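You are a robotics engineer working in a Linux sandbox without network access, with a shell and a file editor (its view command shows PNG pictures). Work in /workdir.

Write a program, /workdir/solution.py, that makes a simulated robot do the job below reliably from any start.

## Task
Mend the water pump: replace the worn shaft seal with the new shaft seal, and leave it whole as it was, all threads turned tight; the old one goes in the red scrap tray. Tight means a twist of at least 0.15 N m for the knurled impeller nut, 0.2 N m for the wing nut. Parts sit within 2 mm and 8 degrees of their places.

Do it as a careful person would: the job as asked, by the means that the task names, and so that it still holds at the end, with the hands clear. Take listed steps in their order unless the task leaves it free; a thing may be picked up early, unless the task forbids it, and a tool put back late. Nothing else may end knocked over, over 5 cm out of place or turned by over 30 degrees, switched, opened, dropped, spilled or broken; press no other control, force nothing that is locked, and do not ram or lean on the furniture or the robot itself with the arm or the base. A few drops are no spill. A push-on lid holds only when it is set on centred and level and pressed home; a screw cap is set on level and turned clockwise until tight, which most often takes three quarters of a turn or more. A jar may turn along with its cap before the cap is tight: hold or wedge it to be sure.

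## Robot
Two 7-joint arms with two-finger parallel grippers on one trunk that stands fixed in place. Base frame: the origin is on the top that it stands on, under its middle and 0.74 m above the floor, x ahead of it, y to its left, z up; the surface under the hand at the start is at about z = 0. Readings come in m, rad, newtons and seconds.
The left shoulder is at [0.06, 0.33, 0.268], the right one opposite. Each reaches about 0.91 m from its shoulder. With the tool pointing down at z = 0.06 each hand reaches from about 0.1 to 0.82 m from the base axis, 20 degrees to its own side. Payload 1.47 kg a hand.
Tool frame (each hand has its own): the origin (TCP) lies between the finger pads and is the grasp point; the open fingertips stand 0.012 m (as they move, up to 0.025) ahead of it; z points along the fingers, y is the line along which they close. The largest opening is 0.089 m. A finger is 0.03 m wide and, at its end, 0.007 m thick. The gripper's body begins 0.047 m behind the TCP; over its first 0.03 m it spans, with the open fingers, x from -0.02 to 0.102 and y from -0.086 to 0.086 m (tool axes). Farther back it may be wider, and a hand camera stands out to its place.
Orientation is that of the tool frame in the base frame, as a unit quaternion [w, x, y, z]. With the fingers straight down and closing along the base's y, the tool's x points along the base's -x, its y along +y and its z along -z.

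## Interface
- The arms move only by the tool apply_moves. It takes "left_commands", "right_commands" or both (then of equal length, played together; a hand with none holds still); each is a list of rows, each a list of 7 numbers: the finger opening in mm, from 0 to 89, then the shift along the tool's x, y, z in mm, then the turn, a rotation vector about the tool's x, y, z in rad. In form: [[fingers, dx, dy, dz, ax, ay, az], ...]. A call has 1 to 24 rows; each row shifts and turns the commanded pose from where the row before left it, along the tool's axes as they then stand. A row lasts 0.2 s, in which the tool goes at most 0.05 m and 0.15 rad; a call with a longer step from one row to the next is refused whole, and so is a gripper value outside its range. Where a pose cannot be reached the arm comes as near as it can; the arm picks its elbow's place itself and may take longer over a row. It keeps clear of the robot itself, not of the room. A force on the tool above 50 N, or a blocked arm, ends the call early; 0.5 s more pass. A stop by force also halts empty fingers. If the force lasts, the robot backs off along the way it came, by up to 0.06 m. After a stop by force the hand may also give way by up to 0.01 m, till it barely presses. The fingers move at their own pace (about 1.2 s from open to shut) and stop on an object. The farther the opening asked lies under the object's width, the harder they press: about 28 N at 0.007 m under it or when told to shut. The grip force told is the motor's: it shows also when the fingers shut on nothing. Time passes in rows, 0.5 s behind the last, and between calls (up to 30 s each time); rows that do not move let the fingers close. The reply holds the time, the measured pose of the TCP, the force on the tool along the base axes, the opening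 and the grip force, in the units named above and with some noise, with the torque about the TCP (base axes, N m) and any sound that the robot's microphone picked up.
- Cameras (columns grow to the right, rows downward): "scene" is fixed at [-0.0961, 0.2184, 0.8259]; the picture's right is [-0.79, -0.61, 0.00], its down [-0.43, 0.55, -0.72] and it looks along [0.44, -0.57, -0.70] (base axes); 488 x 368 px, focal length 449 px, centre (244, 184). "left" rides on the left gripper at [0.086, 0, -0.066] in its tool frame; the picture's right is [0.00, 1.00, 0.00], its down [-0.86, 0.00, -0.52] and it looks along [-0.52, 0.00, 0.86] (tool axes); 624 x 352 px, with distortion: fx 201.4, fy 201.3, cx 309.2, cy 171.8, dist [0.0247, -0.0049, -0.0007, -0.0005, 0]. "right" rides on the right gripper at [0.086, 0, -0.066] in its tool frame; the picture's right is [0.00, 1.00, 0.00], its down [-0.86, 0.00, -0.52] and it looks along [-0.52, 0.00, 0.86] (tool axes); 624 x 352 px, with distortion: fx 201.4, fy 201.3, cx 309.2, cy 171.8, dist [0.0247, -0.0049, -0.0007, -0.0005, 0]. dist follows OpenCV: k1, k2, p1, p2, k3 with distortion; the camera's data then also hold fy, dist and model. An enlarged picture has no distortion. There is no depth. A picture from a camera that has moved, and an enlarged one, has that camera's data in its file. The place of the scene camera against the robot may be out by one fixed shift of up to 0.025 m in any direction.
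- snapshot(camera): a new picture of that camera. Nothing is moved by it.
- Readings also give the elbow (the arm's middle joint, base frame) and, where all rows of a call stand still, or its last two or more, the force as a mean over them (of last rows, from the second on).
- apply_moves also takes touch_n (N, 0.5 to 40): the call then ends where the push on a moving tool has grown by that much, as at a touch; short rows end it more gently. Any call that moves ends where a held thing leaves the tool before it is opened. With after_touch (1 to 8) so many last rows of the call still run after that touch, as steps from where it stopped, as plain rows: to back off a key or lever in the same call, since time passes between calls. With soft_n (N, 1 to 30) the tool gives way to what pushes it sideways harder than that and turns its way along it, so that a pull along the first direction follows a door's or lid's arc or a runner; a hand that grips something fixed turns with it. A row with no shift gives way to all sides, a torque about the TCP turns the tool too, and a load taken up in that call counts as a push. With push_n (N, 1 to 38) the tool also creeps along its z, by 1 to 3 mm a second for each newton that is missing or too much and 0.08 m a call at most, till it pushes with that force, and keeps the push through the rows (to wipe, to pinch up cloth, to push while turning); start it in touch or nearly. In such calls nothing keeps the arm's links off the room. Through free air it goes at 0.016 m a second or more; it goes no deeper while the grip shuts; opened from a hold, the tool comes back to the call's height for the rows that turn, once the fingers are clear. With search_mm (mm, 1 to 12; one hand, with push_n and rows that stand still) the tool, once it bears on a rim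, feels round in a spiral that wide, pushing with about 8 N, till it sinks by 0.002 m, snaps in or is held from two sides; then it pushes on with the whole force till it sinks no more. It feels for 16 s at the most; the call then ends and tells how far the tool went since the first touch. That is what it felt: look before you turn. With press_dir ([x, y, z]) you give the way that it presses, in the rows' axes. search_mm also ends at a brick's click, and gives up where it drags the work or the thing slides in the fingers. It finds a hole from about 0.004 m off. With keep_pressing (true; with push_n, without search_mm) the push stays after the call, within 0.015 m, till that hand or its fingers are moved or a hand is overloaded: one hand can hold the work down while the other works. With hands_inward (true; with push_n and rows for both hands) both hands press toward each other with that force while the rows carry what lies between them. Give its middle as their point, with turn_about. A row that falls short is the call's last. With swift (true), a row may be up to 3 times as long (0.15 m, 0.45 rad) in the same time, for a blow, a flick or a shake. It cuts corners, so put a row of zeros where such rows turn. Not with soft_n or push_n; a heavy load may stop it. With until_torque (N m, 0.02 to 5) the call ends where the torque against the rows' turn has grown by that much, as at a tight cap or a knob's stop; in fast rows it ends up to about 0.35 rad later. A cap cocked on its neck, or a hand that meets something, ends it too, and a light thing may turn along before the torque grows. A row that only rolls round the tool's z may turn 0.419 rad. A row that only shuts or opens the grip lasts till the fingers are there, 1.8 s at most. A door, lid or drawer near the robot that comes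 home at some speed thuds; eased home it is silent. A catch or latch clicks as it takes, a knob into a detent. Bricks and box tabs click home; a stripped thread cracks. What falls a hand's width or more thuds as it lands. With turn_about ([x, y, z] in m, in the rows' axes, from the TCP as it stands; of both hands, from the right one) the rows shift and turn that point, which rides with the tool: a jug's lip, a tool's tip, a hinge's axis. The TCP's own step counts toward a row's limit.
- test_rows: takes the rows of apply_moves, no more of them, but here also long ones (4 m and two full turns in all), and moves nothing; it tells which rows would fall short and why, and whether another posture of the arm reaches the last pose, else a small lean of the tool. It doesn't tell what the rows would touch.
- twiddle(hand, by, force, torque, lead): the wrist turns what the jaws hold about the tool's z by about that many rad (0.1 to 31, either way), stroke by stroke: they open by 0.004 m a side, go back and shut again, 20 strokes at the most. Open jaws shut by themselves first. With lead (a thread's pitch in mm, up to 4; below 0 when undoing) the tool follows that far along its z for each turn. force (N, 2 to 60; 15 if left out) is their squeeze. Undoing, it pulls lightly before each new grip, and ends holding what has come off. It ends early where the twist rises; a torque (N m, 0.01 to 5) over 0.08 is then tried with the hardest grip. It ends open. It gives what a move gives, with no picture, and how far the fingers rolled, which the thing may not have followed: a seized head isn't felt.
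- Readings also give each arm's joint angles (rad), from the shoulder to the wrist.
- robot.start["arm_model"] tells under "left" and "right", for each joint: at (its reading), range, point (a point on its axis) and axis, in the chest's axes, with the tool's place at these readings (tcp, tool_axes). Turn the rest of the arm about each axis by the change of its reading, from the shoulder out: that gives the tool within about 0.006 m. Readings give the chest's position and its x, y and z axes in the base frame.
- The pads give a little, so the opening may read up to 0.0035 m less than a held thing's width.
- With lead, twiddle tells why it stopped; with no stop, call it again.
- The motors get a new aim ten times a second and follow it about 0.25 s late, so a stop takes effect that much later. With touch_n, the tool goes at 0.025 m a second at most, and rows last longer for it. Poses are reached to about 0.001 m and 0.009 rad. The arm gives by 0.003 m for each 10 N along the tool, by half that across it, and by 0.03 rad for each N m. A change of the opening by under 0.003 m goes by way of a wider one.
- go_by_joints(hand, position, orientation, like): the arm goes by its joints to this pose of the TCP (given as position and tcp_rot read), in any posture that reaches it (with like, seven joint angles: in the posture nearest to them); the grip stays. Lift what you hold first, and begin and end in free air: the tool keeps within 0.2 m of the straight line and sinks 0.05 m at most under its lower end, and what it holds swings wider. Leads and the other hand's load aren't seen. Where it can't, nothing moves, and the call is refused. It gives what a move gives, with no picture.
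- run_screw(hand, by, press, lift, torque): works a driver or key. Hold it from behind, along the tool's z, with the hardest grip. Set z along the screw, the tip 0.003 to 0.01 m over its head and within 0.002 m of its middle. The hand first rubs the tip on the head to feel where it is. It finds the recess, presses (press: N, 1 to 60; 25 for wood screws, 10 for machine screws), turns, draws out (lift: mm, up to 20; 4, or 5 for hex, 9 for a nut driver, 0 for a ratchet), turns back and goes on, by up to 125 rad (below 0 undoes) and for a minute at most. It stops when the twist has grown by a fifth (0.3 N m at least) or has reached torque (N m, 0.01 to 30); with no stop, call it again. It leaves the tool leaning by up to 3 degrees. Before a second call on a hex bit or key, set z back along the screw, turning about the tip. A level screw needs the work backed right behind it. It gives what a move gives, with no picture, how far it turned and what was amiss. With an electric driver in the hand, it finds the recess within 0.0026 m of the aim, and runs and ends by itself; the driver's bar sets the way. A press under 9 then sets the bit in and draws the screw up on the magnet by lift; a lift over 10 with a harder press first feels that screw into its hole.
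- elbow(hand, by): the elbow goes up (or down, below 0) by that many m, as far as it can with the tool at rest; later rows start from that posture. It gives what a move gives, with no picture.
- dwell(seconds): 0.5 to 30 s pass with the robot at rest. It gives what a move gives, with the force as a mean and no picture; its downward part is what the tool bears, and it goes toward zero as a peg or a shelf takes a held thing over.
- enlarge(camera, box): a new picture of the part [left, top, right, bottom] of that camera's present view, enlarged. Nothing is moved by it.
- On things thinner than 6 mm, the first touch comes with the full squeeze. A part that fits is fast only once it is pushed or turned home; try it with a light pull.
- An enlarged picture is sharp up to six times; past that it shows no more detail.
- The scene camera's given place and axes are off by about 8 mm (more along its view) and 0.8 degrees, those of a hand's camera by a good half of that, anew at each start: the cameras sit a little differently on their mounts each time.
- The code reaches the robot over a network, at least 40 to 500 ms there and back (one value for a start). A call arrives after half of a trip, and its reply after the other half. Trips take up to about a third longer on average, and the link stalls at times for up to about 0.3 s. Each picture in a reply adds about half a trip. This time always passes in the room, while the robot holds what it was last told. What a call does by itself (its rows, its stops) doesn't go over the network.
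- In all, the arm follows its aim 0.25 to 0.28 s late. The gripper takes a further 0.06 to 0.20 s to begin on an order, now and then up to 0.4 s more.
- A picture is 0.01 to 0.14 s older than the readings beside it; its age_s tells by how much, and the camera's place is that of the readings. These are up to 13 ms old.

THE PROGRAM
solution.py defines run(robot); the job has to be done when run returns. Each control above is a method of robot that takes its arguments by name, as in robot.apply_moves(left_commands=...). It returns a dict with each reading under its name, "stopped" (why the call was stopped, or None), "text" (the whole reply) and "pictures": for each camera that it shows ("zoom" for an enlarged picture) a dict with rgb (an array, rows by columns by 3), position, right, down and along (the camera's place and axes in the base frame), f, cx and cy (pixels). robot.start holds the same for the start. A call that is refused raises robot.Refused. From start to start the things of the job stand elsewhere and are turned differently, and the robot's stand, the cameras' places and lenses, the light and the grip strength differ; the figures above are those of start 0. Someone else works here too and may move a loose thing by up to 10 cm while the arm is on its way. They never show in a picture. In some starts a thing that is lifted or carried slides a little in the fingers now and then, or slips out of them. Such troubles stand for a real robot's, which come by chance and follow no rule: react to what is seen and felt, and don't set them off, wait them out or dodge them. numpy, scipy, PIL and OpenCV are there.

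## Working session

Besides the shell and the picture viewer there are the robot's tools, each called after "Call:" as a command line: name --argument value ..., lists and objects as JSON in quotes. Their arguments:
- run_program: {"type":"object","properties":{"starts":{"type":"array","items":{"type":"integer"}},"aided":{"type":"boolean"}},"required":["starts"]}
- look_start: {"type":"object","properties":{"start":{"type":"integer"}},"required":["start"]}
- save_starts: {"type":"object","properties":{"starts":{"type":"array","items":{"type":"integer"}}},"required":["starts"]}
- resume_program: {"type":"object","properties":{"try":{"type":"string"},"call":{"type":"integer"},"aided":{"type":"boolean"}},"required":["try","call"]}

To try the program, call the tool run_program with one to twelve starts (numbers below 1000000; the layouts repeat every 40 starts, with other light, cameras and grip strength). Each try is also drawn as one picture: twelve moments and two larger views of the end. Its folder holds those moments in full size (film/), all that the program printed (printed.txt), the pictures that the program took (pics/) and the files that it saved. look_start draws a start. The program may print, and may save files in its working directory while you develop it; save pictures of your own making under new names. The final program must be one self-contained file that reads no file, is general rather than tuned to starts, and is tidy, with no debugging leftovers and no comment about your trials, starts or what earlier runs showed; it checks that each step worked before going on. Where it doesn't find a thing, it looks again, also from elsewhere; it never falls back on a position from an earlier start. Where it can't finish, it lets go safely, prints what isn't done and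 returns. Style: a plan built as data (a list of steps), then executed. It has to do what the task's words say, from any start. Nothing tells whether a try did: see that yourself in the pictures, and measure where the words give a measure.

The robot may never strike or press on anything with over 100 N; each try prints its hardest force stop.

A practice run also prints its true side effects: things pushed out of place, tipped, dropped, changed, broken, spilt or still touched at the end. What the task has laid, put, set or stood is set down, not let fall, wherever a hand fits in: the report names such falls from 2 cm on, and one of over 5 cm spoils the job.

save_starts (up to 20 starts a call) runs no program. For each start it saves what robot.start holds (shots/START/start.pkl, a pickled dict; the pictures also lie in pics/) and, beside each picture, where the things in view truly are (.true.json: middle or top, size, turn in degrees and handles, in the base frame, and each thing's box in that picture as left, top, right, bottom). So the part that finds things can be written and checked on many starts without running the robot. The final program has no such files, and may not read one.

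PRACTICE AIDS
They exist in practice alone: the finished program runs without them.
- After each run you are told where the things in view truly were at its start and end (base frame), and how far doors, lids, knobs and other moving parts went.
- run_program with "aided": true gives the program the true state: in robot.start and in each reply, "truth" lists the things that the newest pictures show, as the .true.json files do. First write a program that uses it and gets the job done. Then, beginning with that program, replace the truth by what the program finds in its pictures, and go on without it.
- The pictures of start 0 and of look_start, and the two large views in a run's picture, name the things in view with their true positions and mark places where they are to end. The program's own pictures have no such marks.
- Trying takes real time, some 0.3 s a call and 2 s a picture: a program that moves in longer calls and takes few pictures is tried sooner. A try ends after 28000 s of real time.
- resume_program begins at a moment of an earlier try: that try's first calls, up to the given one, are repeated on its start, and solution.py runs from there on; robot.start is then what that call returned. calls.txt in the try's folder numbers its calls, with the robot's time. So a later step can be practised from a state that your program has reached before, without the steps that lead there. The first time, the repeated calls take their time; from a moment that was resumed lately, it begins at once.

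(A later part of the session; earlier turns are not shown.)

```bash
cd /workdir; cat build.sh; wc -l src/*; cat src/a_head.py src/b_vision.py
```

```text
#!/bin/bash
# build.sh -> final file; build.sh dev [extra.py] -> with tracer
cd /workdir; cat src/[a-z]_*.py > solution.py
if [ "$1" = dev ]; then cat dev/trace.py $2 >> solution.py; fi
python3 -m pyflakes solution.py 2>/dev/null; python3 -c "import ast;ast.parse(open('solution.py').read())"; wc -l solution.py
   39 src/a_head.py
  198 src/b_vision.py
  268 src/c_things.py
  166 src/d_arm.py
  134 src/e_bench.py
  505 src/f_job.py
   46 src/g_plan.py
 1356 total
"""Replace the shaft seal of a water pump, working with the right arm and its hand camera."""
from dataclasses import dataclass
from functools import lru_cache
from itertools import chain, islice, product

import cv2
import numpy as np
from scipy import ndimage
from scipy.optimize import least_squares
from scipy.spatial.transform import Rotation

PI = np.pi


class Trouble(Exception):
    """Something did not go as expected."""


def at(place, z):
    """The point over a place at the height z."""
    return np.array([place[0], place[1], z])


def heading(angle):
    return np.array([np.cos(angle), np.sin(angle), 0.0])


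def apart(a, b):
    """The distance of two places, seen from above."""
    return float(np.hypot(a[0] - b[0], a[1] - b[1]))


def nearest(angle, to, period=2 * PI):
    """The angle's equivalent that lies nearest to another."""
    return to + (angle - to + period / 2) % period - period / 2


def about_z(angle):
    return Rotation.from_rotvec([0.0, 0.0, angle])


# ---------------------------------------------------------------- pictures

CAMERA_AXES = ("right", "down", "along")


class Mount:
    """Where the hand camera sits on the tool: the given place and a correction that is measured."""
    spread = np.array([0.005] * 3 + [0.007] * 3)

    def __init__(self, picture, tcp, tool):
        self.place = tool.inv().apply(np.array(picture["position"]) - tcp)
        self.axes = tool.inv() * camera_axes(picture)
        self.error = np.zeros(6)

    def axes_at(self, tool):
        return dict(zip(CAMERA_AXES, (tool * self.axes).as_matrix().T))


def camera_axes(picture):
    return Rotation.from_matrix(np.column_stack([picture[name] for name in CAMERA_AXES]))


class View:
    """A picture of the hand camera, with the tool's place at that moment."""

    def __init__(self, picture, tcp, mount):
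        self.rgb = np.asarray(picture["rgb"], np.float32)
        self.smooth = cv2.GaussianBlur(self.rgb, (0, 0), 0.8)
        self.focal = np.array([picture["f"], picture.get("fy", picture["f"])])
        self.centre = np.array([picture["cx"], picture["cy"]]) - 0.5
        self.dist = picture.get("dist")
        self.axes = camera_axes(picture)
        self.tcp, self.tool, self.mount = tcp, self.axes * mount.axes.inv(), mount

    def camera(self):
        error = self.mount.error
        return self.tcp + self.tool.apply(self.mount.place + error[:3]), self.axes * Rotation.from_rotvec(error[3:])

    def project(self, points):
        place, axes = self.camera()
        q = (points - place) @ axes.as_matrix()
        depth = np.maximum(q[..., 2], 1e-3)
        x, y = q[..., 0] / depth, q[..., 1] / depth
        if self.dist is not None:
            k1, k2, p1, p2, k3 = self.dist
            r = np.minimum(x * x + y * y, 3.5)
            x, y = x * k + 2 * p1 * x * y + p2 * (r + 2 * x * x), y * k + p1 * (r + 2 * y * y) + 2 * p2 * x * y
        return np.stack([x, y], -1) * self.focal + self.centre

    def scale(self, point):
        """Pixels per metre at a point."""
        place, axes = self.camera()
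        return self.focal[0] / max(axes.inv().apply(point - place)[2], 0.02)

    def shows(self, pixels, border=2):
        height, width = self.rgb.shape[:2]
        u, v = pixels[..., 0], pixels[..., 1]
        return (u > border) & (v > border) & (u < width - 1 - border) & (v < height - 1 - border)

    def sample(self, pixels, image=None):
        grid = np.clip(pixels, -9, 9999).astype(np.float32).reshape(len(pixels), -1, 2)
        found = cv2.remap(self.smooth if image is None else image, grid, None, cv2.INTER_LINEAR,
                          borderMode=cv2.BORDER_REPLICATE)
        return found.reshape(*pixels.shape[:-1], -1)

    def flatten(self, grid, z):
        """The picture as seen from above on the plane z, and which of its cells the picture covers."""
        pixels = self.project(grid.points(z))
        blur = 0.5 * grid.cell * self.scale(at(grid.middle, z))
        return self.sample(pixels, cv2.GaussianBlur(self.rgb, (0, 0), max(blur, 0.5))), self.shows(pixels)


class Grid:
    """Square cells round a place on the table; the first index runs along x."""

    def __init__(self, middle, reach, cell):
        self.middle, self.cell, self.half = at(middle, 0.0), cell, int(np.ceil(reach / cell))

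    def points(self, z=0.0):
        steps = np.arange(-self.half, self.half + 1) * self.cell
        x, y = np.meshgrid(steps, steps, indexing="ij")
        return self.middle + np.stack([x, y, np.full_like(x, z)], -1)

    def place(self, index):
        return self.middle + at(np.array(index) - self.half, 0.0) * self.cell

    def index(self, points):
        steps = np.round((points[..., :2] - self.middle[:2]) / self.cell).astype(int) + self.half
        return tuple(np.moveaxis(np.clip(steps, 0, 2 * self.half), -1, 0))


def edge_field(image):
    """For each pixel a complex number: its length tells how clear an edge is, its angle twice the normal's."""
    image = np.sqrt(image + 8.0)
    gx, gy = np.gradient(image, axis=(0, 1))
    xx, yy, xy = (gx * gx).sum(-1), (gy * gy).sum(-1), (gx * gy).sum(-1)
    return (xx - yy + 2j * xy) / (xx + yy + 0.2 ** 2)


def ring_match(view, grid, rims, foot):
    """For each cell, how well level rims (radius, height) round it match the picture's edges."""
    margin = int(np.ceil(max(radius for radius, _ in rims) / grid.cell)) + 2
    wide = Grid(grid.middle, (grid.half + margin - 0.5) * grid.cell, grid.cell)
    x, y = np.meshgrid(*[np.arange(-margin, margin + 1.0)] * 2, indexing="ij")
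    total = 0.0
    for z in sorted({z for _, z in rims}):
        image, seen = view.flatten(wide, foot + z)
        edges = edge_field(image) * seen
        kernel = 0.0
        for radius in (r for r, height in rims if height == z):
            band = np.exp(-0.5 * ((np.hypot(x, y) - radius / grid.cell) / 0.6) ** 2)
            kernel = kernel + band / band.sum() * np.exp(2j * np.arctan2(y, x))
        total = total + cv2.filter2D(edges.real, -1, kernel.real) + cv2.filter2D(edges.imag, -1, kernel.imag)
    return total[margin:-margin, margin:-margin] / len(rims)


def ring(radius, z, centre=(0.0, 0.0), count=72):
    """A level circle as an outline: pairs of close points along it."""
    angles = np.arange(count)[:, None] * 2 * PI / count + [0.0, 0.01]
    return at(centre, z) + radius * np.stack([np.cos(angles), np.sin(angles), 0 * angles], -1)


def outline_of(rims):
    return np.concatenate([ring(radius, z) for radius, z in rims])


def placed(outline, place, yaw=0.0):
    return outline @ about_z(yaw).as_matrix().T + place


def trace(view, outline):
    """The outline's pixels and normals in the picture."""
    pixels = view.project(outline)
    along = pixels[..., 1, :] - pixels[..., 0, :]
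    along /= np.linalg.norm(along, axis=-1, keepdims=True) + 1e-12
    return pixels[..., 0, :], along[..., ::-1] * [1, -1]


def find_edges(view, outline, reach):
    """The edges next to an outline: which of its points have one, at what pixels, with what normals."""
    pixels, normals = trace(view, outline)
    span = max(reach * view.scale(outline[:, 0].mean(0)), 2.0)
    steps = np.arange(-span, span + 0.01, 0.5)
    lines = pixels[:, None] + normals[:, None] * steps[:, None]
    along = normals[:, None, ::-1] * [1, -1]
    profile = np.sqrt(sum(view.sample(lines + along * k) for k in (-1.5, 0, 1.5)) / 3 + 8.0)
    slope = np.linalg.norm(np.gradient(profile, axis=1), axis=2)
    best = np.clip(np.argmax(slope * np.exp(-0.5 * (steps / span) ** 2), 1), 1, len(steps) - 2)
    before, peak, after = (slope[np.arange(len(best)), best + k] for k in (-1, 0, 1))
    good = (peak >= before) & (peak >= after) & (peak > 0.05) & view.shows(pixels, span)
    shift = steps[best] + 0.25 * (before - after) / np.minimum(before - 2 * peak + after, -1e-9)
    return good, (pixels + normals * shift[:, None])[good], normals[good]


def fit_outline(views, model, start, spread, reaches=(0.0012, 0.0007, 0.0004)):
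    """Adjust the numbers of model(numbers), an outline, until it lies on the pictures' edges.

    spread tells how far each number is expected to be from its start.
    """
    start, spread = np.asarray(start, float), np.asarray(spread, float)
    numbers = start
    for reach in reaches:
        outline = model(numbers)
        found = [(view, view.scale(outline[:, 0].mean(0)), *find_edges(view, outline, reach)) for view in views]

        def misses(x):
            points = model(x)[:, 0]
            gaps = np.concatenate([((view.project(points[good]) - pixels) * normals).sum(1) / scale
                                   for view, scale, good, pixels, normals in found]) / (0.3 * reach)
            return np.r_[0.4 * np.sign(gaps) * np.sqrt(np.log1p(gaps ** 2)), (x - start) / spread]

        numbers = least_squares(misses, numbers, x_scale=spread, max_nfev=15).x
    model(numbers)
    return numbers


def outline_match(view, outline, blur=0.0003):
    """How well outlines (any number of them, in the leading axes) lie along the picture's edges: 0 to 1."""
    points = outline.reshape(-1, 3)
    pixels_per_blur = max(blur * view.scale(points.mean(0)), 0.7)
    image = cv2.GaussianBlur(view.rgb, (0, 0), pixels_per_blur)
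    image = cv2.resize(image, None, fx=1 / pixels_per_blur, fy=1 / pixels_per_blur, interpolation=cv2.INTER_LINEAR)
    edges = edge_field(image)
    pixels, normals = trace(view, outline)
    found = view.sample((pixels + 0.5) / pixels_per_blur - 0.5, np.stack([edges.real, edges.imag], -1).astype(np.float32))
    wanted = (normals[..., 1] + 1j * normals[..., 0]) ** 2
    return ((found[..., 0] * wanted.real + found[..., 1] * wanted.imag) * view.shows(pixels)).mean(-1)


def blueness(rgb):
    return (rgb[..., 2] - rgb[..., 0]) / (rgb[..., 2] + rgb[..., 0] + 12.0)


def redness(rgb):
    return (rgb[..., 0] - rgb[..., 1]) / (rgb[..., 0] + rgb[..., 1] + 12.0)
```

```bash
cd /workdir; cat src/c_things.py
```

```text
# ---------------------------------------------------------------- the things and how they look
# A rim is a level round edge, (radius, height over the thing's foot). Lengths are in m, openings in mm.
# A block is (x from, x to, y from, y to, height), a drum an upright cylinder (radius, height).
# The pump's x runs from its axis toward the outlet, its y through the two studs.

COVER_RIMS, COVER_SEAT = ((0.01455, 0.040), (0.0199, 0.040), (0.0449, 0.0125)), 0.096
CASING_RIMS = ((0.035, 0.1008), (0.0449, 0.1015))
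HUB_RIMS, HUB_SEAT = ((0.00695, 0.009), (0.00333, 0.009)), 0.110
SHAFT_TOP, STUD_TOP, STUD_SPAN = 0.113, 0.119, 0.062
PUMP_BLOCKS = ((-0.065, 0.065, -0.065, 0.065, 0.010), (0.0, 0.072, -0.025, 0.025, 0.056),
               (0.0, 0.075, -0.012, 0.012, 0.098), (-0.010, 0.010, -0.072, 0.072, 0.102),
               (-0.003, 0.003, -0.065, 0.065, STUD_TOP))
PUMP_DRUMS = ((0.048, 0.102),)
TRAY_HALF, TRAY_WALL, TRAY_TOP, TRAY_FLOOR = np.array([0.054, 0.044]), 0.004, 0.031, 0.004
PITCH, THREAD = 0.001, 0.006
GOOD_MATCH = 0.45
BLUE, STEEL, BROWN, BRASS = (0.12, 1.0), (-0.3, 0.3), (-1.0, 0.05), (-1.0, -0.2)        # ranges of blueness


def wing_outline():
    """Both faces of both wings of a wing nut; they lie along x."""
    corners = np.array([(5.2, 9), (7.8, 17.5), (9, 19.7), (11, 20.3), (13.5, 20), (15.2, 18.5), (16.3, 13.5), (11.8, 6)])
    run = np.r_[0, np.cumsum(np.linalg.norm(np.diff(corners, axis=0), axis=1))]
    steps = np.arange(0.5, run[-1] - 0.5, 0.8)[:, None] + [0.0, 0.05]
    x, z = np.interp(steps, run, corners[:, 0]), np.interp(steps, run, corners[:, 1])
    return np.concatenate([np.stack([end * x, face + 0 * x, z], -1) for end in (1, -1) for face in (1.5, -1.5)]) / 1000


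def ear_outline(z):
    """The ends of the two ears that the studs go through; they lie along y."""
    outer_half = ring(0.0095, z, (0, STUD_SPAN), 48)[:25]
    return np.concatenate([outer_half, outer_half * [-1, -1, 1]])


def on_studs(outline):
    return np.concatenate([outline + [0, side * STUD_SPAN, 0] for side in (1, -1)])


def tray_outline():
    corners = np.array([(1, 1), (-1, 1), (-1, -1), (1, -1), (1, 1)])
    steps = (np.arange(4)[:, None] + np.linspace(0.15, 0.85, 12)).reshape(-1, 1) + [0.0, 0.01]
    x, y = (np.interp(steps, range(5), corners[:, k]) for k in (0, 1))
    return np.concatenate([np.stack([x * TRAY_HALF[0], y * TRAY_HALF[1], z + 0 * x], -1) for z in (0.0, TRAY_TOP)])


def tray_blocks():
    (x, y), wall = TRAY_HALF, TRAY_WALL
    return ((-x, x, -y, y, TRAY_FLOOR), (-x, wall - x, -y, y, TRAY_TOP), (x - wall, x, -y, y, TRAY_TOP),
            (-x, x, -y, wall - y, TRAY_TOP), (-x, x, y - wall, y, TRAY_TOP))


@dataclass(eq=False)
class Part:
    name: str
    rims: tuple
    drums: tuple                # they enclose it
    width: float                # between the fingers
    opening: float              # of the fingers round it
    grip: float                 # height of the TCP over its foot
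    seat: float                 # height of its foot on the pump
    marks: np.ndarray = None    # edges that show how it is turned
    tint: tuple = STEEL
    stud: int = 0               # the side of the stud that it sits on; 0 for the pump's axis
    flat: bool = False          # gripped by flat faces, which lie along its x
    stroke: float = 0.0         # a nut's turn in one grip
    torque: float = 0.0         # the twist that a nut has to be felt to take
    nip: float = 0.0            # the turn that it is given beyond that
    state: str = "pump"         # or "hand", "table", "tray", "lost"
    place: np.ndarray = None    # of its foot
    yaw: float = 0.0
    turns: float = 0.0          # how far a nut stands from its seat

    @property
    def radius(self):
        return max(radius for radius, _ in self.drums)

    @property
    def guide(self):
        """The height of the shaft or studs that it goes over."""
        return STUD_TOP if self.stud or self.radius > STUD_SPAN else SHAFT_TOP

    @property
    def height(self):
        return max(height for _, height in self.drums)


def make_parts():
    seal = dict(rims=((0.01255, 0.012), (0.0053, 0.0112)), drums=((0.0125, 0.012),),
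                width=25, opening=35, grip=0.0272, seat=0.076)
    wing_nut = dict(rims=HUB_RIMS, drums=((0.0165, 0.020),), marks=wing_outline(), flat=True,
                    width=3.2, opening=42, grip=0.0355, seat=HUB_SEAT, stroke=PI, torque=0.28, nip=0.06)
    cover_marks = np.concatenate([ear_outline(0.014), on_studs(ring(0.0037, 0.014, count=36))])
    parts = [
        Part("first wing nut", stud=1, **wing_nut),
        Part("second wing nut", stud=-1, **wing_nut),
        Part("cover", COVER_RIMS, ((0.072, 0.016), (0.020, 0.040)), marks=cover_marks, tint=BLUE,
             width=40, opening=54, grip=0.046, seat=COVER_SEAT),
        Part("knurled nut", ((0.0106, 0.012), (0.0034, 0.012)), ((0.011, 0.012),),
             width=22, opening=32, grip=0.028, seat=0.104, stroke=4.6, torque=0.18, nip=0.3),
        Part("impeller", ((0.01095, 0.016), (0.0053, 0.016)), ((0.033, 0.010), (0.011, 0.016)),
             tint=BRASS, width=22, opening=33, grip=0.0332, seat=0.088),
        Part("worn seal", tint=BROWN, **seal),
        Part("new seal", tint=BLUE, state="lost", **seal),
    ]
    return {part.name: part for part in parts}


def raised(rims, by):
    return tuple((radius, z + by) for radius, z in rims)


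def best_place(view, rims, near, reach, cell=0.0005):
    """Where within reach of a foot point the rims match best, and how well."""
    grid = Grid(near, reach, cell)
    score = ring_match(view, grid, rims, near[2])
    best = np.unravel_index(np.argmax(score), score.shape)
    return at(grid.place(best), near[2]), score[best]


def best_yaw(views, outline, place, around, reach=PI / 2, step=0.01, blur=0.0004):
    """How an outline at a place is most likely turned, and how well it then matches."""
    yaws = around + np.arange(-reach, reach, step)
    outlines = np.stack([placed(outline, place, yaw) for yaw in yaws])
    score = np.mean([outline_match(view, outlines, blur) for view in views], 0)
    return yaws[np.argmax(score)], score.max()


def colour_fits(view, part, foot):
    radius, z = part.rims[0]
    face = 0.8 * radius if part.marks is None else 0.7 * part.rims[-1][0]
    blue = np.median(blueness(view.sample(view.project(ring(face, z)[:, 0] + foot))))
    return part.tint[0] < blue < part.tint[1]


def see_part(view, part, near, reach):
    """The foot point and yaw of a part that stands upright within reach of a foot point, or None."""
    foot, _ = best_place(view, part.rims, near, reach)
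    rims = outline_of(part.rims)
    foot[:2] = fit_outline([view], lambda x: placed(rims, at(x, near[2])), foot[:2], [0.002] * 2, (0.0006, 0.0004))
    each = [outline_match(view, placed(ring(*rim), foot)) for rim in part.rims]
    if np.mean(each) < GOOD_MATCH or min(each) < 0.2 or not colour_fits(view, part, foot):
        return None
    return foot, part.yaw if part.marks is None else best_yaw([view], part.marks, foot, part.yaw)[0]


def see_held(view, part, foot, yaw):
    """A part in the fingers, expected upright at a foot point: its foot point, its lean and its yaw, or None."""
    tries = [best_place(view, part.rims, foot + [0, 0, drop], 0.012) for drop in np.arange(-0.010, 0.006, 0.002)]
    start = max(tries, key=lambda found: found[1])[0]
    hinge, top = view.tool.apply([0, 1, 0]), at((0, 0), part.height)
    rims = outline_of(part.rims)
    whole = rims if part.marks is None else np.concatenate([rims, part.marks])
    if part.marks is not None:
        yaw = best_yaw([view], part.marks, start, yaw, 0.3, 0.005)[0]

    def posed(outline, x):
        return (placed(outline, -top, x[4]) @ Rotation.from_rotvec(hinge * x[3]).as_matrix().T) + top + x[:3]

    x = fit_outline([view], lambda x: posed(whole, x), [*start, 0.0, yaw], [0.003] * 3 + [0.15, 0.05])
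    if outline_match(view, posed(rims, x)) < GOOD_MATCH:
        return None
    return posed(np.zeros(3), x), x[3], x[4]


def likely_places(view, rims, middle, reach, tint=None, count=4):
    """The places in a wide view where level rims may be, the likeliest first."""
    radius, top = max(rims)
    grid = Grid(middle, reach, max(0.0008, 0.8 / view.scale(at(middle, top))))
    score = ring_match(view, grid, rims, 0.0)
    if tint == BLUE:
        colour = cv2.GaussianBlur(blueness(view.flatten(grid, top)[0]), (0, 0), 0.4 * radius / grid.cell)
        score = score * np.clip(colour / 0.2, 0.2, 1.0)
    peaks = np.argwhere((score == ndimage.maximum_filter(score, int(0.02 / grid.cell))) & (score > 0.2))
    return [grid.place(index) for index in sorted(peaks, key=lambda index: -score[tuple(index)])[:count]]


def pump_rims(closed):
    return raised(COVER_RIMS, COVER_SEAT) if closed else CASING_RIMS


def see_pump(view, closed, near, reach):
    """The axis of the pump, with its cover on or off, or None."""
    outline = outline_of(pump_rims(closed))
    axis, _ = best_place(view, pump_rims(closed), near, reach)
    axis[:2] = fit_outline([view], lambda x: placed(outline, at(x, 0.0)), axis[:2], [0.002] * 2, (0.0008, 0.0005))
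    return axis if outline_match(view, placed(outline, axis)) > GOOD_MATCH else None


def see_pump_yaw(views, closed, axis):
    marks = np.concatenate([ear_outline(HUB_SEAT if closed else 0.102), on_studs(ring(0.002, STUD_TOP, count=24))])
    return outlet_side(views, axis, best_yaw(views, marks, axis, 0.0, step=0.004)[0])


def see_tray(view, middle, reach):
    """The middle and yaw of the red tray, or None."""
    grid, outline = Grid(middle, reach, 0.002), tray_outline()
    image, seen = view.flatten(grid, TRAY_TOP)
    labels, count = ndimage.label(ndimage.binary_closing((redness(image) > 0.3) & seen, iterations=2))
    for label in range(1, count + 1):
        cells = np.argwhere(labels == label)
        centre, sides, angle = cv2.minAreaRect(cells.astype(np.float32))
        short, long = np.sort(sides) * grid.cell
        if 0.078 < short < 0.135 and 0.098 < long < 0.155 and len(cells) > 0.6 * sides[0] * sides[1]:
            shifts = Grid(grid.place(centre), 0.016, 0.002).points().reshape(-1, 3)
            poses = [(*shift[:2], np.radians(angle) + turn) for turn in (0, PI / 2) for shift in shifts]
            outlines = np.stack([placed(outline, at(pose, 0.0), pose[2]) for pose in poses])
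            pose = poses[np.argmax(outline_match(view, outlines, 0.0015))]
            pose = fit_outline([view], lambda x: placed(outline, at(x, 0.0), x[2]), pose, [0.004, 0.004, 0.1], (0.003, 0.002))
            return at(pose, 0.0), pose[2]
    return None


def see_bare_table(view, grid, round_about):
    """The cells that show the bare table top: wide, even patches of the colour that prevails round a place."""
    image, seen = view.flatten(grid, 0.0)
    red, green, blue = np.moveaxis(np.log(image + 6.0), -1, 0)
    tones = np.stack([green - (red + blue) / 2, blue - red, (red + green + blue) / 3], -1)
    near = seen & (np.linalg.norm(grid.points() - at(round_about, 0.0), axis=-1) < 0.25)
    off = np.abs(tones - np.median(tones[near], 0)) / [0.06, 0.22, 0.75]
    even = np.hypot(*np.gradient(tones[..., 2])) < 0.09
    labels, count = ndimage.label(ndimage.binary_opening(seen & even & (off.max(-1) < 1), iterations=2))
    wide = np.bincount(labels.ravel()) * grid.cell ** 2 > 0.006
    return wide[labels] & (labels > 0)


def fit_mount(sightings, mount, axis, yaw, cells):
    """Measure the camera's mount from sightings (view, rims, their place on the pump); gives the pump's axis and yaw."""
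    for cell in cells:
        found = []
        for view, rims, place in sightings:
            top = max(z for _, z in rims)
            seen, match = best_place(view, rims, placed(at(place, 0.0), axis, yaw), 25 * cell, cell)
            if match > 0.4:
                found.append((view, at(place, top), view.project(at(seen, top))))

        def misses(x):
            mount.error = x[:6]
            gaps = [(view.project(placed(point, at(x[6:8], 0.0), x[8])) - pixel) / view.scale(point + axis)
                    for view, point, pixel in found]
            return np.r_[np.ravel(gaps) / 0.0004, x[:6] / mount.spread, (x[8] - yaw) / 0.1]

        x = least_squares(misses, np.r_[mount.error, axis[:2], yaw], loss="soft_l1", x_scale=0.005).x
        mount.error, axis, yaw = x[:6], at(x[6:8], 0.0), x[8]
    return axis, yaw


def refine_mount(views, mount, axis, yaw):
    """Fit the mount and the closed pump to all its rims; gives the pump's axis and yaw, and how well they match."""
    whole = np.concatenate([outline_of(pump_rims(True)), on_studs(outline_of(raised(HUB_RIMS, HUB_SEAT)))])

    def model(x):
        mount.error = x[:6]
        return placed(whole, at(x[6:8], 0.0), x[8])

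    x = fit_outline(views, model, np.r_[mount.error, axis[:2], yaw], np.r_[mount.spread, 0.01, 0.01, 0.1],
                    (0.0016, 0.001, 0.0006, 0.0004))
    return at(x[6:8], 0.0), x[8], [outline_match(view, model(x)) for view in views]


def outlet_side(views, axis, yaw):
    """Of the two ways that the pump may face, the one with the brass outlet at its x."""
    def brass(way):
        spot = placed(ring(0.002, 0.095, (0.071, 0), 8)[:, 0], axis, way)
        return sum(-blueness(view.sample(view.project(spot))).mean() for view in views if view.shows(view.project(spot)).all())

    return max((yaw, yaw + PI), key=brass)
```

```bash
cd /workdir; cat src/d_arm.py src/e_bench.py
```

```text
# ---------------------------------------------------------------- the arm

UP = [0, 0, -1]                 # in the axes of a tool that points down
MOST_SHIFT, MOST_TURN, MOST_ROLL, MOST_ROWS = 0.048, 0.145, 0.41, 24
MOST_TWIST = 2.3                # of the wrist, from where the camera faces away from the shoulder
NEAREST, FARTHEST = 0.187, 0.66  # of the wrist, from the shoulder's axis


@dataclass(eq=False)
class Stance:
    """A pose of the tool, fingers down: the TCP, the heading of the camera's side, and the wrist's lean that way."""
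    place: np.ndarray
    yaw: float
    tilt: float = 0.0

    @property
    def tool(self):
        return Rotation.from_euler("ZXY", [self.yaw, PI, -self.tilt])

    def higher(self, by):
        return Stance(self.place + [0, 0, by], self.yaw, self.tilt)

    def level(self, z):
        return self.higher(z - self.place[2])


class Arm:
    """One arm with its gripper and camera. Its aim is the commanded pose, from which the next row goes on."""

    def __init__(self, robot, hand):
        self.robot, self.hand, self.reading = robot, hand, robot.start
        self.shoulder = at(np.add(robot.start["chest position"], robot.start["arm_model"][hand]["point"][0]), 0.0)
        self.opening = min(self.gap, 89.0)
        self.aim_here()
        self.mount = Mount(robot.start["pictures"][hand], self.tcp, self.tool)

    def read(self, name):
        return self.reading[f"{self.hand}_{name}"]

    @property
    def tcp(self):
        return np.array(self.read("position"))

    @property
    def tool(self):
        w, x, y, z = self.read("tcp_rot")
        return Rotation.from_quat([x, y, z, w])

    @property
    def gap(self):
        return self.read("finger_gap") * 1000

    @property
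    def stance(self):
        place, tool = self.aim
        _, side, ahead = tool.as_matrix().T
        yaw = nearest(np.arctan2(side[0], -side[1]), self.facing(place, self.read("joint angles")[6]))
        return Stance(place, yaw, np.arcsin(-ahead @ heading(yaw)))

    @property
    def twist(self):
        return self.facing(self.aim[0]) - self.stance.yaw

    def aim_here(self):
        self.aim = self.tcp, self.tool

    def facing(self, place, twist=0.0):
        """The yaw that the tool has over a place with the wrist at this twist."""
        return np.arctan2(place[1] - self.shoulder[1], place[0] - self.shoulder[0]) - twist

    def spans(self, stance):
        """Whether a stance lies in the ring and the twist that the arm works in."""
        wrist = stance.place - stance.tool.apply([0, 0, 0.25])
        return NEAREST <= apart(wrist, self.shoulder) <= FARTHEST and abs(self.facing(stance.place) - stance.yaw) <= MOST_TWIST

    def reaches(self, stances):
        rows = self.rows(stances, cut=False)
        return "fall short" not in self.robot.test_rows(**{f"{self.hand}_commands": rows})["text"]

    def way(self, start, goal, step=MOST_SHIFT):
        """Stances from one to another, on a curve round the shoulder."""
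        ends = np.array([[apart(s.place, self.shoulder), self.facing(s.place), s.place[2], s.yaw, s.tilt] for s in (start, goal)])
        out, swing, rise, turn, lean = np.abs(ends[1] - ends[0])
        count = int(max(np.linalg.norm([out, swing * ends[:, 0].max(), rise]) / step, (turn + lean) / MOST_TURN) * 1.02) + 1
        return [Stance(at(self.shoulder + radius * heading(azimuth), z), yaw, tilt)
                for radius, azimuth, z, yaw, tilt in np.linspace(*ends, count + 1)[1:]]

    def rows(self, stances, origin=None, cut=True):
        """The rows that lead through stances, from the aim or another pose."""
        (place, tool), rows = origin or self.aim, []
        for stance in stances:
            shift, turn = stance.place - place, (tool.inv() * stance.tool).as_rotvec()
            pieces = int(cut * max(np.linalg.norm(shift) / MOST_SHIFT, np.linalg.norm(turn) / MOST_TURN)) + 1
            for _ in range(pieces):
                rows.append([self.opening, *tool.inv().apply(shift / pieces) * 1000, *turn / pieces])
                place, tool = place + shift / pieces, tool * Rotation.from_rotvec(turn / pieces)
        return np.array(rows).tolist()

    def still(self, count=1):
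        return [[self.opening, 0, 0, 0, 0, 0, 0]] * count

    def rolling(self, angle, step=MOST_ROLL):
        """Rows that turn the tool about its own axis, counter-clockwise from above."""
        count = int(abs(angle) / step) + 1
        return [[self.opening, 0, 0, 0, 0, 0, -float(angle) / count]] * count

    def send(self, rows, **options):
        """Play rows. Tells whether a touch, a torque or a search that was asked for ended them."""
        for first in range(0, len(rows), MOST_ROWS):
            some = rows[first:first + MOST_ROWS]
            self.reading = self.robot.apply_moves(**{f"{self.hand}_commands": some}, **options)
            stop, short = self.reading["stopped"], "out of reach" in self.reading["text"]
            for row in some:
                place, tool = self.aim
                self.aim = place + tool.apply(row[1:4]) / 1000, tool * Rotation.from_rotvec(row[4:])
            if stop or short or "push_n" in options:
                self.aim_here()
            if short:
                raise Trouble("a pose is out of reach")
            if stop and (not options or any(words in stop for words in ("left the tool", "passed its limit", "blocked"))):
                raise Trouble(stop)
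            if stop:
                return True
        return False

    def go(self, goal, step=MOST_SHIFT, rest=1, **options):
        return self.send(self.rows(self.way(self.stance, goal, step)) + self.still(rest), **options)

    def settle(self, goal, opening=None):
        """Make up what the measured pose lacks of a stance and take that as the aim; then maybe set the fingers."""
        rows = self.rows([goal], (self.tcp, self.tool))
        if opening is not None:
            self.opening = opening
            rows += self.still()
        self.send(rows)
        self.aim = goal.place, goal.tool

    def open(self, opening):
        self.opening = opening
        self.send(self.still())
        self.aim_here()

    def unfold(self, stance):
        """Go to a stance by the joints, into a posture from which the wrist can turn far both ways."""
        x, y, z, w = stance.tool.as_quat().tolist()
        azimuth = float(self.facing(stance.place))
        self.reading = self.robot.go_by_joints(hand=self.hand, position=stance.place.tolist(), orientation=[w, x, y, z],
                                               like=[azimuth, -0.5, 0.0, 2.2, 0.0, 1.3, azimuth - float(stance.yaw)])
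        self.aim = stance.place, stance.tool
        if np.linalg.norm(self.tcp - stance.place) > 0.02:
            self.aim_here()
            raise Trouble("the arm did not get over the table")

    def snapshot(self):
        return View(self.robot.snapshot(camera=self.hand)["pictures"][self.hand], self.tcp, self.mount)

    def zoom(self, point, reach):
        """An enlarged view of what lies within reach of a point."""
        whole = View({**self.robot.start["pictures"][self.hand], **self.mount.axes_at(self.tool)}, self.tcp, self.mount)
        size = np.array(whole.rgb.shape[1::-1], float)
        half = size / size[1] * np.clip(reach * whole.scale(point), size[1] / 12, size[1] / 2 - 1)
        middle = np.clip(whole.project(point), half, size - half)
        box = np.r_[middle - half, middle + half].astype(int).tolist()
        return View(self.robot.enlarge(camera=self.hand, box=box)["pictures"]["zoom"], self.tcp, self.mount)


# ---------------------------------------------------------------- the bench, and the room that the hand needs

def fingertips(opening):
    """How far the fingertips stand ahead of the TCP; they swing forward as they shut."""
    return np.sqrt(0.055 ** 2 - (opening / 2000 - 0.009) ** 2) - 0.030


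def box_points(x, y, z):
    steps = [np.linspace(low, high, int((high - low) / spacing) + 2) for (low, high), spacing in zip((x, y, z), (0.007, 0.007, 0.04))]
    return np.stack(np.meshgrid(*steps), -1).reshape(-1, 3)


@lru_cache(maxsize=None)
def hand_points(opening):
    """Points that fill the hand, in the tool's frame."""
    half = opening / 2000
    fingers = np.concatenate([box_points((-0.015, 0.015), (half, half + 0.011), (-0.012, fingertips(opening))),
                              box_points((-0.015, 0.015), (half, half + 0.028), (-0.012, 0.004))])
    return np.concatenate([
        fingers, fingers * [1, -1, 1],
        box_points((-0.020, 0.020), (-half - 0.042, half + 0.042), (-0.047, -0.012)),       # the fingers' links
        box_points((-0.038, 0.038), (-0.055, 0.055), (-0.150, -0.077)),                     # the body
        box_points((-0.056, -0.030), (-0.020, 0.020), (-0.130, -0.077)),                    # its socket
        box_points((0.030, 0.105), (-0.020, 0.020), (-0.085, -0.047)),                      # the camera
        box_points((-0.048, 0.048), (-0.048, 0.048), (-0.190, -0.150)),                     # the wrist
    ])


@dataclass(eq=False)
class Hold:
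    """How a part sits in the fingers."""
    part: Part
    foot: np.ndarray            # in the tool's frame
    turn: float                 # the part's yaw less the tool's
    tilt: float                 # of the tool, when the part is upright

    def stance(self, foot, yaw, tilt=None):
        """The stance with this yaw that puts the part's foot at a point."""
        stance = Stance(foot, yaw, self.tilt if tilt is None else tilt)
        stance.place = foot - stance.tool.apply(self.foot)
        return stance

    def points(self):
        underside = np.concatenate([ring(self.part.radius * share, 0.0, count=36)[:, 0] for share in (0.3, 0.65, 1.0)])
        return self.foot + Stance(self.foot, 0.0, self.tilt).tool.inv().apply(underside)


class Bench:
    """What is known of the table: where the things stand and how high they are."""

    def __init__(self, shoulders):
        self.shoulders, self.parts = shoulders, make_parts()
        self.pump, self.pump_yaw, self.tray, self.tray_yaw = None, 0.0, None, 0.0
        self.grid = Grid(shoulders[0] + [0.2, 0.15, 0], 0.6, 0.004)
        self.bare = np.zeros(self.grid.points().shape[:2], bool)
        self.others = np.zeros(self.bare.shape)

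    @property
    def closed(self):
        return self.parts["cover"].state == "pump"

    def seat(self, part):
        """Where a part's foot is on the pump; a nut stands as high as it is unscrewed."""
        return placed(np.array([0, part.stud * STUD_SPAN, part.seat + part.turns * PITCH]), self.pump, self.pump_yaw)

    def chart(self, views):
        """Mark the bare table, and take every large unknown patch for the foot of something steep and tall."""
        self.bare = np.any([see_bare_table(view, self.grid, self.pump) for view in views], 0)
        known = self.bare.copy()
        for place, radius in [(self.pump, 0.12), (self.tray, 0.085), *[(shoulder, 0.14) for shoulder in self.shoulders]]:
            known |= np.linalg.norm(self.grid.points() - place, axis=-1) < radius
        inside = ndimage.distance_transform_edt(~known) * self.grid.cell
        large = ndimage.distance_transform_edt(inside < 0.045) * self.grid.cell < 0.045
        self.others = np.where(large, np.minimum(3 * inside, 0.29), 0.0)

    def solids(self, without):
        """Place, yaw, blocks and drums of each known thing."""
        yield np.zeros(3), 0.0, (), ((0.04, 0.6),)
        for shoulder in self.shoulders:
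            yield shoulder, 0.0, (), ((0.062, 0.06),)
        if self.pump is not None:
            yield self.pump, self.pump_yaw, PUMP_BLOCKS, PUMP_DRUMS
            for part in self.parts.values():
                if part is not without and part.state in ("pump", "table", "tray"):
                    yield self.seat(part) if part.state == "pump" else part.place, 0.0, (), part.drums
        if self.tray is not None:
            yield self.tray, self.tray_yaw, tray_blocks(), ()

    def heights(self, points, margin, without=None):
        """The height of what stands under points, or within a margin of them."""
        top = self.others[self.grid.index(points)]
        top = np.where(top > 0, np.minimum(top + 3 * margin, 0.29), 0.0)
        for place, yaw, blocks, drums in self.solids(without):
            x, y, _ = np.moveaxis(placed(points - place, 0.0, -yaw), -1, 0)
            for x0, x1, y0, y1, height in blocks:
                outside = np.hypot(x - np.clip(x, x0, x1), y - np.clip(y, y0, y1))
                top = np.maximum(top, (outside <= margin) * (place[2] + height))
            for radius, height in drums:
                top = np.maximum(top, (np.hypot(x, y) <= radius + margin) * (place[2] + height))
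        return top

    def lacking(self, stances, points, margin, without=None):
        """For each stance, how much higher it has to be for points of the tool to keep a margin from all things."""
        points = np.stack([stance.place + stance.tool.apply(points) for stance in stances])
        top = self.heights(points, margin, without)
        return (top + (top > TRAY_FLOOR) * margin / 2 - points[..., 2]).max(1)

    def room(self, stances, points, without=None):
        """For each stance, about how far points of the tool stay from all things, up to 16 mm."""
        return 0.004 * sum(self.lacking(stances, points, margin, without) < 0.0005 for margin in (0.003, 0.007, 0.011, 0.016))

    def free_places(self, part):
        """Bare places within the arm's reach where a part may stand for a while, the best first."""
        points = self.grid.points()

        def away(place):
            return np.linalg.norm(points - at(place, 0.0), axis=-1)

        cover, (own, other_arm) = self.parts["cover"], self.shoulders
        taken = [(self.pump, 0.11), (self.tray, 0.07), (np.zeros(3), 0.07), (other_arm, 0.1)]
        taken += [(other.place, other.radius + 0.005) for other in self.parts.values() if other is not part and other.state == "table"]
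        if self.closed and part is not cover:
            taken += [(place, cover.radius + 0.005) for place in islice(self.free_places(cover), 1)]
        spare = np.min([ndimage.distance_transform_edt(self.bare) * self.grid.cell,
                        *[away(place) - radius for place, radius in taken]], 0) - part.radius
        from_tall = np.minimum(ndimage.distance_transform_edt(self.others < 0.02) * self.grid.cell, away((0, 0)) - 0.04)
        cost = away(self.pump) - 3 * np.minimum(spare, 0.045) - 2 * np.minimum(from_tall, 0.12)
        cost[(spare < 0.005) | (away(own) < NEAREST + 0.04) | (away(own) > FARTHEST - 0.03)] = np.inf
        while np.isfinite(cost.min()):
            place = points[np.unravel_index(np.argmin(cost), cost.shape)]
            yield place
            cost[away(place) < 0.03] = np.inf
```

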